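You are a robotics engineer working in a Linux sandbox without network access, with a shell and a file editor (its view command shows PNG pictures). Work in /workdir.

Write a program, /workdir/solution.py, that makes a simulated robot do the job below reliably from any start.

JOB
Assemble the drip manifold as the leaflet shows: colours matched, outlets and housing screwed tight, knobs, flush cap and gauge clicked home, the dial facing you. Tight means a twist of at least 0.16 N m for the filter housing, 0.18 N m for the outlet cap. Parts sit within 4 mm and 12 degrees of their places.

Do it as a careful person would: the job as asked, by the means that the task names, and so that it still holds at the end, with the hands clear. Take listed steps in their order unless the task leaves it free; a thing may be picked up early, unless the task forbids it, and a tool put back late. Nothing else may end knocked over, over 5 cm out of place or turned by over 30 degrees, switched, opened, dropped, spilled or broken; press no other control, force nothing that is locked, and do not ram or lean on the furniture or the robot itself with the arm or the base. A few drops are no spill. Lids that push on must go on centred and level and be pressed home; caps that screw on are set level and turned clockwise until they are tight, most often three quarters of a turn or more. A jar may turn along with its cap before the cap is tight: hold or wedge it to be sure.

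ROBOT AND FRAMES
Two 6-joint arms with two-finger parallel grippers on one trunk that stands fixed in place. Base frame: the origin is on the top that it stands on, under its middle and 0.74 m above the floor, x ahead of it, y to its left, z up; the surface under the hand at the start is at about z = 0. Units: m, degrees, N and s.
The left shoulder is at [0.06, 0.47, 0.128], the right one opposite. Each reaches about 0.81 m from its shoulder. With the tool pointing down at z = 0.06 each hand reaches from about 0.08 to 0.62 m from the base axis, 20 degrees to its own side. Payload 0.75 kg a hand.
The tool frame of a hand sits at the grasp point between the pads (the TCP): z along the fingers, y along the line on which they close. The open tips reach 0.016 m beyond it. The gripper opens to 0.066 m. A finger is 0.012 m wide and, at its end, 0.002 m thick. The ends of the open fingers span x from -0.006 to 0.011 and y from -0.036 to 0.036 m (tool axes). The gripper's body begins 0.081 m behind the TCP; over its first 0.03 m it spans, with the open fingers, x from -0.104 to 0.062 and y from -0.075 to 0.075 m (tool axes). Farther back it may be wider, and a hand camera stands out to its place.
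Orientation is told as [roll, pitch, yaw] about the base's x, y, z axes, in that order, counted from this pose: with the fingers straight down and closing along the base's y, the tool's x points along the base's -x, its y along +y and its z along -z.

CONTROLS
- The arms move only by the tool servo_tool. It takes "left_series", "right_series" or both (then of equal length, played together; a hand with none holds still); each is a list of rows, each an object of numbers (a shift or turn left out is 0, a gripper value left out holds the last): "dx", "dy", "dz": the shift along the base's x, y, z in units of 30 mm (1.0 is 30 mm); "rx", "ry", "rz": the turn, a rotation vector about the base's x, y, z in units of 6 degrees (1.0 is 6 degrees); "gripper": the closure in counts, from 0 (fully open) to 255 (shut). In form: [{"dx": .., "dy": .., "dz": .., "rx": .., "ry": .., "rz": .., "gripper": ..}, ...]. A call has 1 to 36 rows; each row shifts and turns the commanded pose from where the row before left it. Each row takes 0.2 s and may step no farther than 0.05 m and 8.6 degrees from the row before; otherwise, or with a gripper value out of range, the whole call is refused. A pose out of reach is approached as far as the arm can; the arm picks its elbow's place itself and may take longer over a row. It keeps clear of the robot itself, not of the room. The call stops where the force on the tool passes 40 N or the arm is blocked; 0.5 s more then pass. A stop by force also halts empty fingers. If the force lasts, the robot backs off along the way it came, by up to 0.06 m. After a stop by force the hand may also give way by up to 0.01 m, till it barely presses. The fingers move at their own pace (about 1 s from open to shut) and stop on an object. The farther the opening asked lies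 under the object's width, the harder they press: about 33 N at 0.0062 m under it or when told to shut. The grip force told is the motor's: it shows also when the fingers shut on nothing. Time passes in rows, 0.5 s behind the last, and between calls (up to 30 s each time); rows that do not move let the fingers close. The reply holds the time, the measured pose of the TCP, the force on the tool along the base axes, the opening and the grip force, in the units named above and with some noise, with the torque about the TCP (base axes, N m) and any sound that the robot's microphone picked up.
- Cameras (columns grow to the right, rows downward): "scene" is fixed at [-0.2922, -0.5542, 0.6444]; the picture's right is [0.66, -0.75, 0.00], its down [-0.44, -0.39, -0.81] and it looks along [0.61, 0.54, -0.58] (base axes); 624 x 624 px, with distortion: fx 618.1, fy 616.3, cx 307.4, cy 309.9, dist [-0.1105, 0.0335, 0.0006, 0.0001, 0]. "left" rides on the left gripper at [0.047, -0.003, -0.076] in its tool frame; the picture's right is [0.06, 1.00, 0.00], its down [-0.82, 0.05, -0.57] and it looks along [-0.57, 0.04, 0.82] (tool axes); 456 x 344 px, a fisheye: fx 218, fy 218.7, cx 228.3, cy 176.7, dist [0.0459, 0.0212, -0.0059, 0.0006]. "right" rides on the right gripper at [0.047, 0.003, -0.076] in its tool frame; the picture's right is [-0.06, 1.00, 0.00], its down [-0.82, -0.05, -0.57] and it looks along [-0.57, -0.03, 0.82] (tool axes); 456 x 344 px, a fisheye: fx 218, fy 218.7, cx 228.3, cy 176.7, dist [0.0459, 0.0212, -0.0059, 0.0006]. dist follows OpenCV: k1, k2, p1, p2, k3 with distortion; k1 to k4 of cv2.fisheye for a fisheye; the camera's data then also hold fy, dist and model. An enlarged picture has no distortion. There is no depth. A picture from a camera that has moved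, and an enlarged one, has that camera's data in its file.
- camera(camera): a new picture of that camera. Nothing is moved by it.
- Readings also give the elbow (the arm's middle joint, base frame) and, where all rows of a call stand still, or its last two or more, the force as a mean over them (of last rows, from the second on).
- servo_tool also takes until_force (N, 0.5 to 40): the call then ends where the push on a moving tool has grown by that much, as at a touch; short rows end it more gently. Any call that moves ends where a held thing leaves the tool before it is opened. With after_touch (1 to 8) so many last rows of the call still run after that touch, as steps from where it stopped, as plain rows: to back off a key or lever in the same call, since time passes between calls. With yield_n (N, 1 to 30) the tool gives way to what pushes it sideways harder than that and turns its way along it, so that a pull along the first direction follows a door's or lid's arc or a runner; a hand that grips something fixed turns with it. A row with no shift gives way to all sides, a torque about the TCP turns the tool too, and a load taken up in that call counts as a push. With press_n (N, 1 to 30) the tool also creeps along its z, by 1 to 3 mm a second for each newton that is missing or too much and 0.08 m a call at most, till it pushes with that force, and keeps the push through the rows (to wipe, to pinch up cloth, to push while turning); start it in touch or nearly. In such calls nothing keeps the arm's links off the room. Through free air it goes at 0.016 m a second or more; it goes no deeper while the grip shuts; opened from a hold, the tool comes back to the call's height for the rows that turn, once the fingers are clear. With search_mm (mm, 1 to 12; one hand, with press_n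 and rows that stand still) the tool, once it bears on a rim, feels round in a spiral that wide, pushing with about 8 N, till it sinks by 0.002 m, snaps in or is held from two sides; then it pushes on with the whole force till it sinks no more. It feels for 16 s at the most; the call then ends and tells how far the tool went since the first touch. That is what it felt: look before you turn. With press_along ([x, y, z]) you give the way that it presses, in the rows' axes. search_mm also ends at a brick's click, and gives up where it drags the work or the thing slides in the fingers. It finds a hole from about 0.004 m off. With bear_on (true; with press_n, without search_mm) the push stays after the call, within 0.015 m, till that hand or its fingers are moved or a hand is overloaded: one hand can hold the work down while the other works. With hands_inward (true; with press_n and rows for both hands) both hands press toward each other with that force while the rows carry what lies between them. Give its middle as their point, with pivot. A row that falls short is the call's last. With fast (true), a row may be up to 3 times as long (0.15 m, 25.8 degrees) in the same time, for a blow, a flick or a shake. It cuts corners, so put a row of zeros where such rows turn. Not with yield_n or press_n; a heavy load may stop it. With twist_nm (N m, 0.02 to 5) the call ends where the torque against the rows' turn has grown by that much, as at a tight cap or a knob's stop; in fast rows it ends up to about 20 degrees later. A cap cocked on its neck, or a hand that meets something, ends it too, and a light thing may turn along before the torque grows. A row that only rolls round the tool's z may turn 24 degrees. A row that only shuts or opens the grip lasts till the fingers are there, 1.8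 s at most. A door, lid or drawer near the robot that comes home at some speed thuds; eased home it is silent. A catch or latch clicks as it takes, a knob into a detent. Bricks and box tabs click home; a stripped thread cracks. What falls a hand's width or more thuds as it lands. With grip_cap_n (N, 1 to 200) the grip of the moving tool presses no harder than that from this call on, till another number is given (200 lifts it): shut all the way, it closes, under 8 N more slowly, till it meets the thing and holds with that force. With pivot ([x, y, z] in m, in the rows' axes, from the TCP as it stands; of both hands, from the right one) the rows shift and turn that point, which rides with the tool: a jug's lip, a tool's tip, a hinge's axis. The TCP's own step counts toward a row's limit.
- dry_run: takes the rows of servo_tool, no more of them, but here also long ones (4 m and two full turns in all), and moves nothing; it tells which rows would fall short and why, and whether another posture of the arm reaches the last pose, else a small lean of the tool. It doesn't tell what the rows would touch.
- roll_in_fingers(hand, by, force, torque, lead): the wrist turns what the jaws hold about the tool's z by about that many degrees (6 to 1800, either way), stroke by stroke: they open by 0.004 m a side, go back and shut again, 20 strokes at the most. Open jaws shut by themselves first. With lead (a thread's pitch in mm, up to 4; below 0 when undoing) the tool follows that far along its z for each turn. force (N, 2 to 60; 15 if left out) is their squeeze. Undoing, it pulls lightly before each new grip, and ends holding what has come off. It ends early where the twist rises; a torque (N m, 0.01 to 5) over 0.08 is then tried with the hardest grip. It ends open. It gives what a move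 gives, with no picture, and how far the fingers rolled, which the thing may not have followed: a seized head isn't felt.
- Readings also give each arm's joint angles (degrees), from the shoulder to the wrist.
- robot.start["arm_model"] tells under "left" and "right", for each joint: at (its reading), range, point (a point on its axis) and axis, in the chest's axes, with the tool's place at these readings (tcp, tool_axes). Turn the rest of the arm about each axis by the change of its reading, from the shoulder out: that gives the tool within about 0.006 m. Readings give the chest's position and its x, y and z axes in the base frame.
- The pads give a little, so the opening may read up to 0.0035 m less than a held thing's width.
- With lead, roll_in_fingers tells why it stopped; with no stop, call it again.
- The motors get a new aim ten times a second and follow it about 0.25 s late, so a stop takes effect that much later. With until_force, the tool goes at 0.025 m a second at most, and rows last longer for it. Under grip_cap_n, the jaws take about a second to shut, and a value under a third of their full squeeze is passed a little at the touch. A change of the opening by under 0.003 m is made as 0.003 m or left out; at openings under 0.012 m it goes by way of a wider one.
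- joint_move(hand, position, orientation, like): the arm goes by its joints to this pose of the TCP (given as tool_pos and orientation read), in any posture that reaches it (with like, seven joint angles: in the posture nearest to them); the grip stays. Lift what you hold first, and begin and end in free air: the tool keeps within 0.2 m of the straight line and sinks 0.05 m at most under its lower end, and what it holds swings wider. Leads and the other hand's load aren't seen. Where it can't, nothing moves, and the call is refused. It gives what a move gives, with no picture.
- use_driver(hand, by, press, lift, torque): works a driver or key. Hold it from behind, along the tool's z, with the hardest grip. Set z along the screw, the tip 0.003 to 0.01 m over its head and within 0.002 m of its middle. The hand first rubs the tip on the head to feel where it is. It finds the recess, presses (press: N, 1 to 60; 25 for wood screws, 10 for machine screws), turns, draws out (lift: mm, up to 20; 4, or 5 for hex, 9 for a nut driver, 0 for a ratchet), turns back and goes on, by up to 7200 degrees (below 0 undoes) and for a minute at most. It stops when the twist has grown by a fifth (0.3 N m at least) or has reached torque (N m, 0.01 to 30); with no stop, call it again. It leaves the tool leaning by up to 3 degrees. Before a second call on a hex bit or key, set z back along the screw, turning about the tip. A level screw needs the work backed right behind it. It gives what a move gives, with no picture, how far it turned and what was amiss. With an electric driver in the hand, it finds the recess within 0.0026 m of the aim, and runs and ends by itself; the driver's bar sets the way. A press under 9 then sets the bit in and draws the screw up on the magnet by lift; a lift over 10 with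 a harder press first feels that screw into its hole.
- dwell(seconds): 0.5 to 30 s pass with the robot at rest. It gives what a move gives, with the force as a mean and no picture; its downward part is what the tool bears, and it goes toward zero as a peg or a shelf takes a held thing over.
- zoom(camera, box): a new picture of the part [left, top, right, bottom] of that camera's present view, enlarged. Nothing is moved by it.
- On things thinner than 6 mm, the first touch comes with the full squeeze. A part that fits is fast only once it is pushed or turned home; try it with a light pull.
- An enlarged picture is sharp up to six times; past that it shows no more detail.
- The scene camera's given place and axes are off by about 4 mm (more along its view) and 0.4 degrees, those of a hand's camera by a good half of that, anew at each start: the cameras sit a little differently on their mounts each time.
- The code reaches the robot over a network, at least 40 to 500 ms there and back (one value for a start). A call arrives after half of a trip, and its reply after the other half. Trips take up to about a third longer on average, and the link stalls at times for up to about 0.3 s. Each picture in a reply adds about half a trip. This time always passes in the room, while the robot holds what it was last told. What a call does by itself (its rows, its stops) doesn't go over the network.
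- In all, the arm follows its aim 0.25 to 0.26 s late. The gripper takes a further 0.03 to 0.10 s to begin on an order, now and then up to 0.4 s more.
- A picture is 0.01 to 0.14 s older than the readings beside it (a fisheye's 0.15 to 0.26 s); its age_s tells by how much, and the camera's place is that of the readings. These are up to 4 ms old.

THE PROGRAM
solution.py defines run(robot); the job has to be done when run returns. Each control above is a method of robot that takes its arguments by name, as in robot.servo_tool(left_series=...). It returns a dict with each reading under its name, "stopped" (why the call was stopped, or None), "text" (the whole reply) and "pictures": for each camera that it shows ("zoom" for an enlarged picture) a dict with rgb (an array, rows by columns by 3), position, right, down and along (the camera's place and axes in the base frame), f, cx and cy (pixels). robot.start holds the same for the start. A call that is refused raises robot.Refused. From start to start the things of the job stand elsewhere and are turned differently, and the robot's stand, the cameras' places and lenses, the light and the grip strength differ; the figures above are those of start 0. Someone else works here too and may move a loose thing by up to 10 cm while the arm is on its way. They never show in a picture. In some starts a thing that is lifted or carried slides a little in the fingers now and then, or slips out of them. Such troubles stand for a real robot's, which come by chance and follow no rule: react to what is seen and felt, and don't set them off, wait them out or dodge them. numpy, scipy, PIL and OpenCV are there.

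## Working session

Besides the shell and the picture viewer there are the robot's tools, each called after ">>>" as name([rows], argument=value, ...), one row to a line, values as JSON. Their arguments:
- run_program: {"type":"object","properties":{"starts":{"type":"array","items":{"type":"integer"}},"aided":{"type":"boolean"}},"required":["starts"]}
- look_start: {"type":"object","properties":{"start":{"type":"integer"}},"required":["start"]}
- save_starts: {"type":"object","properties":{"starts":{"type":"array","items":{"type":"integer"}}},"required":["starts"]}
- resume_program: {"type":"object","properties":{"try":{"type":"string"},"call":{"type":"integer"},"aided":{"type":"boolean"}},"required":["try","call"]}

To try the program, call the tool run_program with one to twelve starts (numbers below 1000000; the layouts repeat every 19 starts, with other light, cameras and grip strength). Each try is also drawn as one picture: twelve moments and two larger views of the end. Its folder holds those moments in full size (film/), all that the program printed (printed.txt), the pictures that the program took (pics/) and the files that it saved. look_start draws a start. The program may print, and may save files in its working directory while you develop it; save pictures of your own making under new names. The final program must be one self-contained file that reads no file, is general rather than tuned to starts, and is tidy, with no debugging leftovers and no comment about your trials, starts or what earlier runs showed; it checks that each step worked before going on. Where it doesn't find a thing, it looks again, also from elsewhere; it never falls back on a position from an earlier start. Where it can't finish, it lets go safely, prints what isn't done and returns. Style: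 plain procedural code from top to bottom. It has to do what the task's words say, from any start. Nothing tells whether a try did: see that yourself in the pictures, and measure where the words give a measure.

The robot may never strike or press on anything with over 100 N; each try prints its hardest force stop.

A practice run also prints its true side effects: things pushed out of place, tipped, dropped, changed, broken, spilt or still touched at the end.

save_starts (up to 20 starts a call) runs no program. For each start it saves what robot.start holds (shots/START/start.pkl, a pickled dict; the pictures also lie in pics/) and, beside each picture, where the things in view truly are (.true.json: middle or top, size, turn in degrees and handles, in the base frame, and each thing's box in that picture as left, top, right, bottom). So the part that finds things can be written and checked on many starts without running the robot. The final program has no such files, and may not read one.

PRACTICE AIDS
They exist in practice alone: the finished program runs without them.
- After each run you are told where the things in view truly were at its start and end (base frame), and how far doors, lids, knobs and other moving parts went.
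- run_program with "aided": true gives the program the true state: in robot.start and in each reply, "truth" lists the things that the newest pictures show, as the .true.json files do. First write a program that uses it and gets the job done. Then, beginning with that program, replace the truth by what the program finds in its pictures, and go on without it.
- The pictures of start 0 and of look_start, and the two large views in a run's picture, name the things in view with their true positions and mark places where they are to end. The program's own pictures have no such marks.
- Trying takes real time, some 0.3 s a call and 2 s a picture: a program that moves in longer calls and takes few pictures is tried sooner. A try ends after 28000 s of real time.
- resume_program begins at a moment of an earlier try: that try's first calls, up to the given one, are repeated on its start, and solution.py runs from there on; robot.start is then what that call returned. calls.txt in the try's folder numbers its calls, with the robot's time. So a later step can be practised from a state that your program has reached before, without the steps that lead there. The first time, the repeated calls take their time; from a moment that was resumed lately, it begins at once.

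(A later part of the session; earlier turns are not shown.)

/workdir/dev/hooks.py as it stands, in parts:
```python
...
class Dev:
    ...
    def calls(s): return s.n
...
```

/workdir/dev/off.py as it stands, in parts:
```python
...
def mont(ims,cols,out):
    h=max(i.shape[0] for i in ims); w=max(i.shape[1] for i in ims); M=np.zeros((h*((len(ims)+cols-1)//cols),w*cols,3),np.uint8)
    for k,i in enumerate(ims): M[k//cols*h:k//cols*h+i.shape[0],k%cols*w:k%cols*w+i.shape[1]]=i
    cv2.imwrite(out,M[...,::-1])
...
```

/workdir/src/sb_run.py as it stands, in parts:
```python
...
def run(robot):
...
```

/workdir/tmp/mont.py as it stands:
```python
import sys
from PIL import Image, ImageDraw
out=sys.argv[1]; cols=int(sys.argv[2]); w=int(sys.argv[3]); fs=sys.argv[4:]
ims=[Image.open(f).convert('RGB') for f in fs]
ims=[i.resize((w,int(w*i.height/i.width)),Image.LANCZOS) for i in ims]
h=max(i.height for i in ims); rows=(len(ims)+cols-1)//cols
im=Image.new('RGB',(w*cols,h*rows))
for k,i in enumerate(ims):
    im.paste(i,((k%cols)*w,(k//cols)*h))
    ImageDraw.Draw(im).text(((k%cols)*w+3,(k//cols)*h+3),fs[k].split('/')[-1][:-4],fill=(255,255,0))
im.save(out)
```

```bash
cd /workdir && sed -n '1985,2169p' solution.py
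```

```text
        if plan:
            return plan
    return None


def mount(job, plan, place):
    """Takes a part to its place, or takes hold of it there, and makes it fast unless it has yet to be turned."""
    arm, thing, seated = plan.arm, plan.thing, plan.thing.base is job.board
    grip(job, plan)
    place.frame, place.thing = inv(true_board(job.errors)) @ plan.end, thing
    if not seated:
        lift(job, arm)
        put_in(job, arm, place)
    elif thing.kind not in ROUND:
        turn_in_place(job, arm, place)
        sink(job, arm, place)
    if thing.kind in ROUND or abs(heading(place.frame[:, 0])) < 4 * DEG:
        return finish(job, arm, place)
    rest = shifted(z=offset_from(job, place)[2]) @ turned(z=np.pi * thing.flipped)
    loosen(job, arm, job.board, place.frame @ rest)
    thing.flipped = False
    withdraw(job, arm)


def doubt_round(job, thing):
    """A thing, or what seems to be in its way, may have been seen wrongly. What no new look confirms is forgotten."""
    spot = middle_of(job, thing)
    near = [other for other in job.things if is_loose(other) and norm(middle_of(job, other) - spot) < 0.12]
    for other in {thing, *near}:
        other.trust = min(other.trust, 1) - 0.3
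        if other.trust < 0.2 and other is not thing and other.kind not in ('stand', 'rack'):
            job.things.remove(other)


def prepare(job, thing, place):
    """Sets a thing down anew: upright if it can be, and where the arm that mounts it can take it."""
    pose, arms, plan = pose_of(job, thing), bringing_arms(job, place), None
    arm = arms[thing.moves // 2 % len(arms)]
    if thing.kind not in ROUND and not thing.moves:
        arm = min(arms, key=lambda arm: norm(arm.shoulder - pose[:3, 3]))
    if thing.kind in ROUND and pose[2, 2] > -0.7:
        plan = plan_setting_down(job, thing, arm, 0)
    if not plan and not is_upright(pose):
        plan = plan_setting_down(job, thing, arm, 90 if is_on_end(thing) else max(KINDS[thing.kind][1][:2], key=abs))
    if not plan:
        doubt_round(job, thing)
        raise Trouble('there is no way to take the %s' % thing.kind)
    grip(job, plan)
    lift(job, plan.arm)
    set_down(job, plan.arm, plan.end)
    thing.moves += 1


def suitable(job, place):
    return [thing for thing in job.things if (thing.kind, thing.colour) == (place.kind, place.colour)
            and thing.base is not job.board and thing.trust > 0.45]


def views_near(job, spot):
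    """All viewpoints, a little aside after each failure, in the order of how well they show a spot."""
    def distance(option):
        arm, view = option
        return norm(spot - at_height(dict(arm.lens, pose=view_pose(arm, *view) @ arm.mount), (arm.lens['cx'], 90), 0))

    aside = np.r_[np.sin(2.4 * job.failures), np.cos(2.4 * job.failures), 0, 0, 0] * 0.025
    return sorted(product(job.arms, np.add(TABLE_VIEWS + BOARD_VIEWS + SPARE_VIEWS, aside)), key=distance)


def look_for(job, place):
    """Looks the table over, first near where the last thing went missing, till a part for the place turns up."""
    if place.kind == 'marker':
        find_markers(job, [(arm, view_from(job, arm, *view)) for arm, view in views_near(job, job.rack_spot)[:6]])
    for arm, view in views_near(job, job.last_seen):
        if any(thing.trust > 0.7 for thing in suitable(job, place)):
            return
        pic = view_from(job, arm, *view)
        sight_board(job, arm, pic)
        scan(job, arm, pic)
    for thing in job.things:      # it may have been mistaken for another thing, so the next look judges all anew
        if is_loose(thing) and thing.kind != 'rack':
            thing.trust = min(thing.trust, 0.69)


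def advance(job, place):
    """Makes the next move towards having the right part home in a place."""
    thing, arm = place.thing, serving_arms(job, place)[0]
    if thing in job.things and thing.base is job.board and thing.trust < 0.45:
        job.things.remove(thing)
    if thing not in job.things or thing.base is not job.board:
        if not any(thing.trust > 0.65 for thing in suitable(job, place)):
            look_for(job, place)
        if not suitable(job, place):
            raise Trouble('no %s is to be seen' % place.kind)
        thing = min(suitable(job, place),
                    key=lambda thing: norm(middle_of(job, thing) - arm.shoulder) + 3 * max(0.8 - thing.trust, 0))
    job.last_seen = middle_of(job, thing)
    plan = plan_mounting(job, thing, place) if is_upright(thing.pose) or thing.kind not in ROUND else None
    if plan and (thing.base or thing.moves > 1 or (plan.tilt < 32 * DEG if thing.kind in ROUND else plan.cost < 30)):
        mount(job, plan, place)
    else:
        prepare(job, thing, place)


def put_aside(job, arm):
    """Sets the held thing down on a free spot, in the first way of resting that its grasp allows."""
    thing, hand = arm.held, hand_points(min(arm.width + 0.011, 0.066))
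    tilts = sorted(KINDS[thing.kind][1], key=lambda tilt: abs(np.cos(tilt * DEG) - pose_of(job, thing)[2, 2]))
    for tilt, spot in product(tilts + [0], free_spots(job, thing, arm)[:60:5]):
        rest = resting(thing.shape, turned(y=tilt * DEG))
        frame = best_frame(arm, obstacles(job), [spot @ spin @ rest for spin in SPINS], arm.grasp, hand)[1]
        if frame is not None:
            return set_down(job, arm, frame)
    raise Trouble('there is no room for the %s' % thing.kind)


def recover(job):
    """Empties the hands and takes them up. What has left the fingers away from its place is forgotten."""
    for arm in job.arms:
        thing = arm.held
        place = next((place for place in job.places if place.thing is thing and not place.done), None)
        if thing and place and norm(offset_from(job, place)) < (place.inside if holds(job, arm) else 0.02):
            loosen(job, arm, job.board, place.frame @ shifted(z=np.clip(offset_from(job, place)[2], 0, place.inside)))
        elif thing and not holds(job, arm):
            job.things.remove(thing)
            job.last_seen, thing.arm, arm.held = tool_pose(job, arm)[:3, 3], None, None
        elif thing:
            relax(job, arm)
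            withdraw(job, arm)
            put_aside(job, arm)
        if tool_pose(job, arm)[2, 3] < OVERHEAD + 0.02:
            set_grip(job, arm, max(job.reply[arm.hand + '_opening'], arm.width + 0.011))
            withdraw(job, arm)
    for view in BOARD_VIEWS + SPARE_VIEWS:
        if job.lost:
            pic = view_from(job, job.arms[0], *view)
            job.lost = not (sight_board(job, job.arms[0], pic, 45)
                            or find_labels(job, job.arms[0], pic) and sight_board(job, job.arms[0], pic, 45))


def fill(job, place):
    """Gets the right part home in a place. A pose at which a step has failed is avoided from then on."""
    troubled, job.failures = False, 0
    for _ in range(16):
        try:
            if troubled:
                recover(job)
            troubled, job.aim = False, None
            advance(job, place)
        except Trouble as trouble:
            print('%s; trying again' % trouble)
            troubled, job.failures = True, job.failures + 1
            if job.aim:
                job.aim[0].failed.append(job.aim[1])
        if place.done:
            return
    raise Trouble('the %s could not be fitted' % place.kind)


def stand_back(job):
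    """Lets go of whatever is held and takes both hands clear."""
    for _ in range(3):
        try:
            recover(job)
            for arm in job.arms:
                travel(job, arm, rest_pose(arm), 0.066)
            return
        except Trouble as trouble:
            print(trouble)


def run(robot):
    job = new_job(robot)
    try:
        get_to_know(job)
        job.places = leaflet_steps(job)
        for place in job.places:
            fill(job, place)
    except Trouble as trouble:
        print('Giving up: %s.' % trouble)
    stand_back(job)
    undone = [' '.join(filter(None, (place.colour, place.kind))) for place in job.places if not place.done]
    if undone or not job.places:
        print('Not done: %s.' % (', '.join(undone) or 'the whole assembly'))
    else:
        print('The manifold is assembled.')
```

```bash
cd /workdir && python - <<'E'
import glob,os,subprocess
t={}
for l in open('runs/060_start154/calls.txt'):
    p=l.split(); t[int(p[0])]=(float(p[1]),p[3])
fs=sorted(glob.glob('runs/060_start154/pics/*.png'),key=lambda f:int(os.path.basename(f).split('_')[0]))
sel=[f for f in fs if 1930<t.get(int(os.path.basename(f).split('_')[0]),(0,))[0]<2330 and 'scene' not in f]
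print(len(sel),[(os.path.basename(f)[:-4],int(t[int(os.path.basename(f).split('_')[0])][0])) for f in sel])
step=max(1,len(sel)//36)
subprocess.run(['python','tmp/mont.py','tmp/m154.png','7','228']+sel[::step][:42])
E
ls runs/060_start148/pics | grep scene | grep png
```

```text
56 [('857_zoom', 1933), ('860_left', 1937), ('862_zoom', 1941), ('872_left', 1981), ('873_zoom', 1983), ('875_zoom', 1985), ('881_left', 1993), ('886_zoom', 2002), ('890_right', 2012), ('891_zoom', 2015), ('893_zoom', 2017), ('896_zoom', 2025), ('898_right', 2028), ('900_zoom', 2030), ('910_right', 2046), ('912_zoom', 2049), ('923_right', 2074), ('925_zoom', 2077), ('938_zoom', 2110), ('940_zoom', 2118), ('944_right', 2128), ('945_zoom', 2134), ('947_zoom', 2139), ('949_zoom', 2142), ('955_left', 2156), ('956_zoom', 2160), ('958_zoom', 2164), ('964_right', 2181), ('966_right', 2185), ('968_right', 2189), ('970_right', 2195), ('972_right', 2199), ('974_right', 2202), ('976_zoom', 2208), ('978_zoom', 2212), ('980_zoom', 2215), ('983_left', 2222), ('986_right', 2227), ('989_left', 2233), ('991_left', 2235), ('995_right', 2241), ('997_right', 2246), ('1000_left', 2249), ('1002_left', 2253), ('1005_right', 2258), ('1008_left', 2261), ('1011_right', 2267), ('1013_right', 2271), ('1016_left', 2274), ('1019_right', 2279), ('1022_left', 2288), ('1024_left', 2292), ('1027_right', 2301), ('1030_left', 2310), ('1033_right', 2318), ('1035_right', 2324)]
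000_scene.png
```

View /workdir/tmp/m154.png

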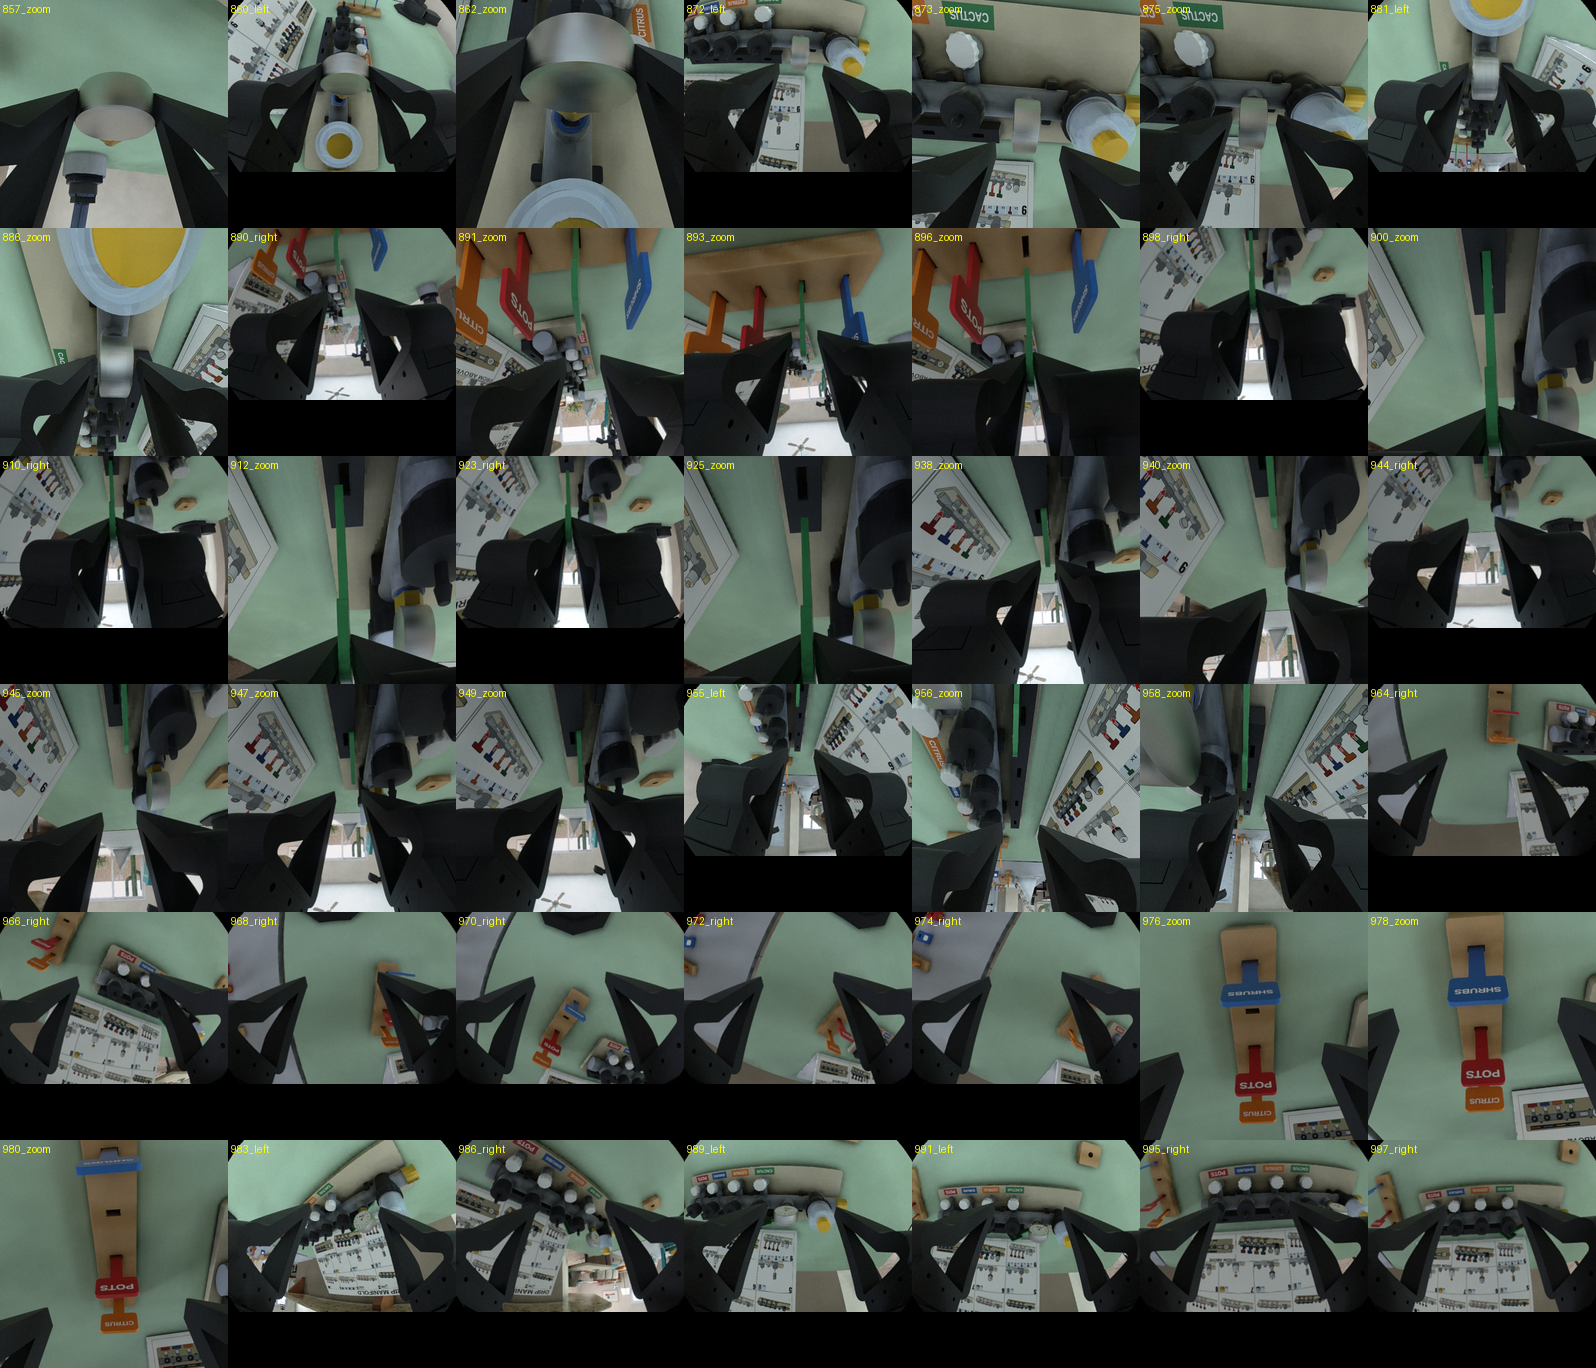

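```bash
cd /workdir && cmp solution.py runs/060_start166/solution.py && echo same_as_tested; python -m py_compile solution.py && echo compiles; grep -n "^import\|^from" solution.py; grep -nE "open\(|pickle|\.save\(|imwrite|truth|np\.load" solution.py; grep -niE "#.*(trial|earlier run|start [0-9]|debug)" solution.py; sed -n 1,22p solution.py; for s in 150 151 152 153 154 155 156 157 158 166; do echo $s $(tail -1 runs/060_start$s/printed.txt); done
```

```text
same_as_tested
compiles
7:from collections import namedtuple
8:from itertools import product
10:import cv2
11:import numpy as np
12:from numpy.linalg import inv, norm
13:from scipy.ndimage import map_coordinates
14:from scipy.optimize import least_squares, minimize
15:from scipy.spatial.transform import Rotation
"""Assembles the drip manifold as its leaflet shows.

Every thing is described by a few rods and boxes. Their edges are matched with the hand cameras' pictures. That tells
where the parts lie, how they sit in the fingers and, from the manifold, where the hands truly are.
Poses are 4x4 matrices in metres, in the base frame. Shapes are given in millimetres.
"""
from collections import namedtuple
from itertools import product

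import cv2
import numpy as np
from numpy.linalg import inv, norm
from scipy.ndimage import map_coordinates
from scipy.optimize import least_squares, minimize
from scipy.spatial.transform import Rotation

MM = 0.001
DEG = np.pi / 180
HANDS = ('left', 'right')
UP, DOWN = (0, 0, 1), [0, 0, -1]


150 The manifold is assembled.
151 The manifold is assembled.
152 The manifold is assembled.
153 The manifold is assembled.
154 Not done: green marker, orange marker, blue marker, red marker.
155 The manifold is assembled.
156 The manifold is assembled.
157 The manifold is assembled.
158 The manifold is assembled.
166 The manifold is assembled.
```

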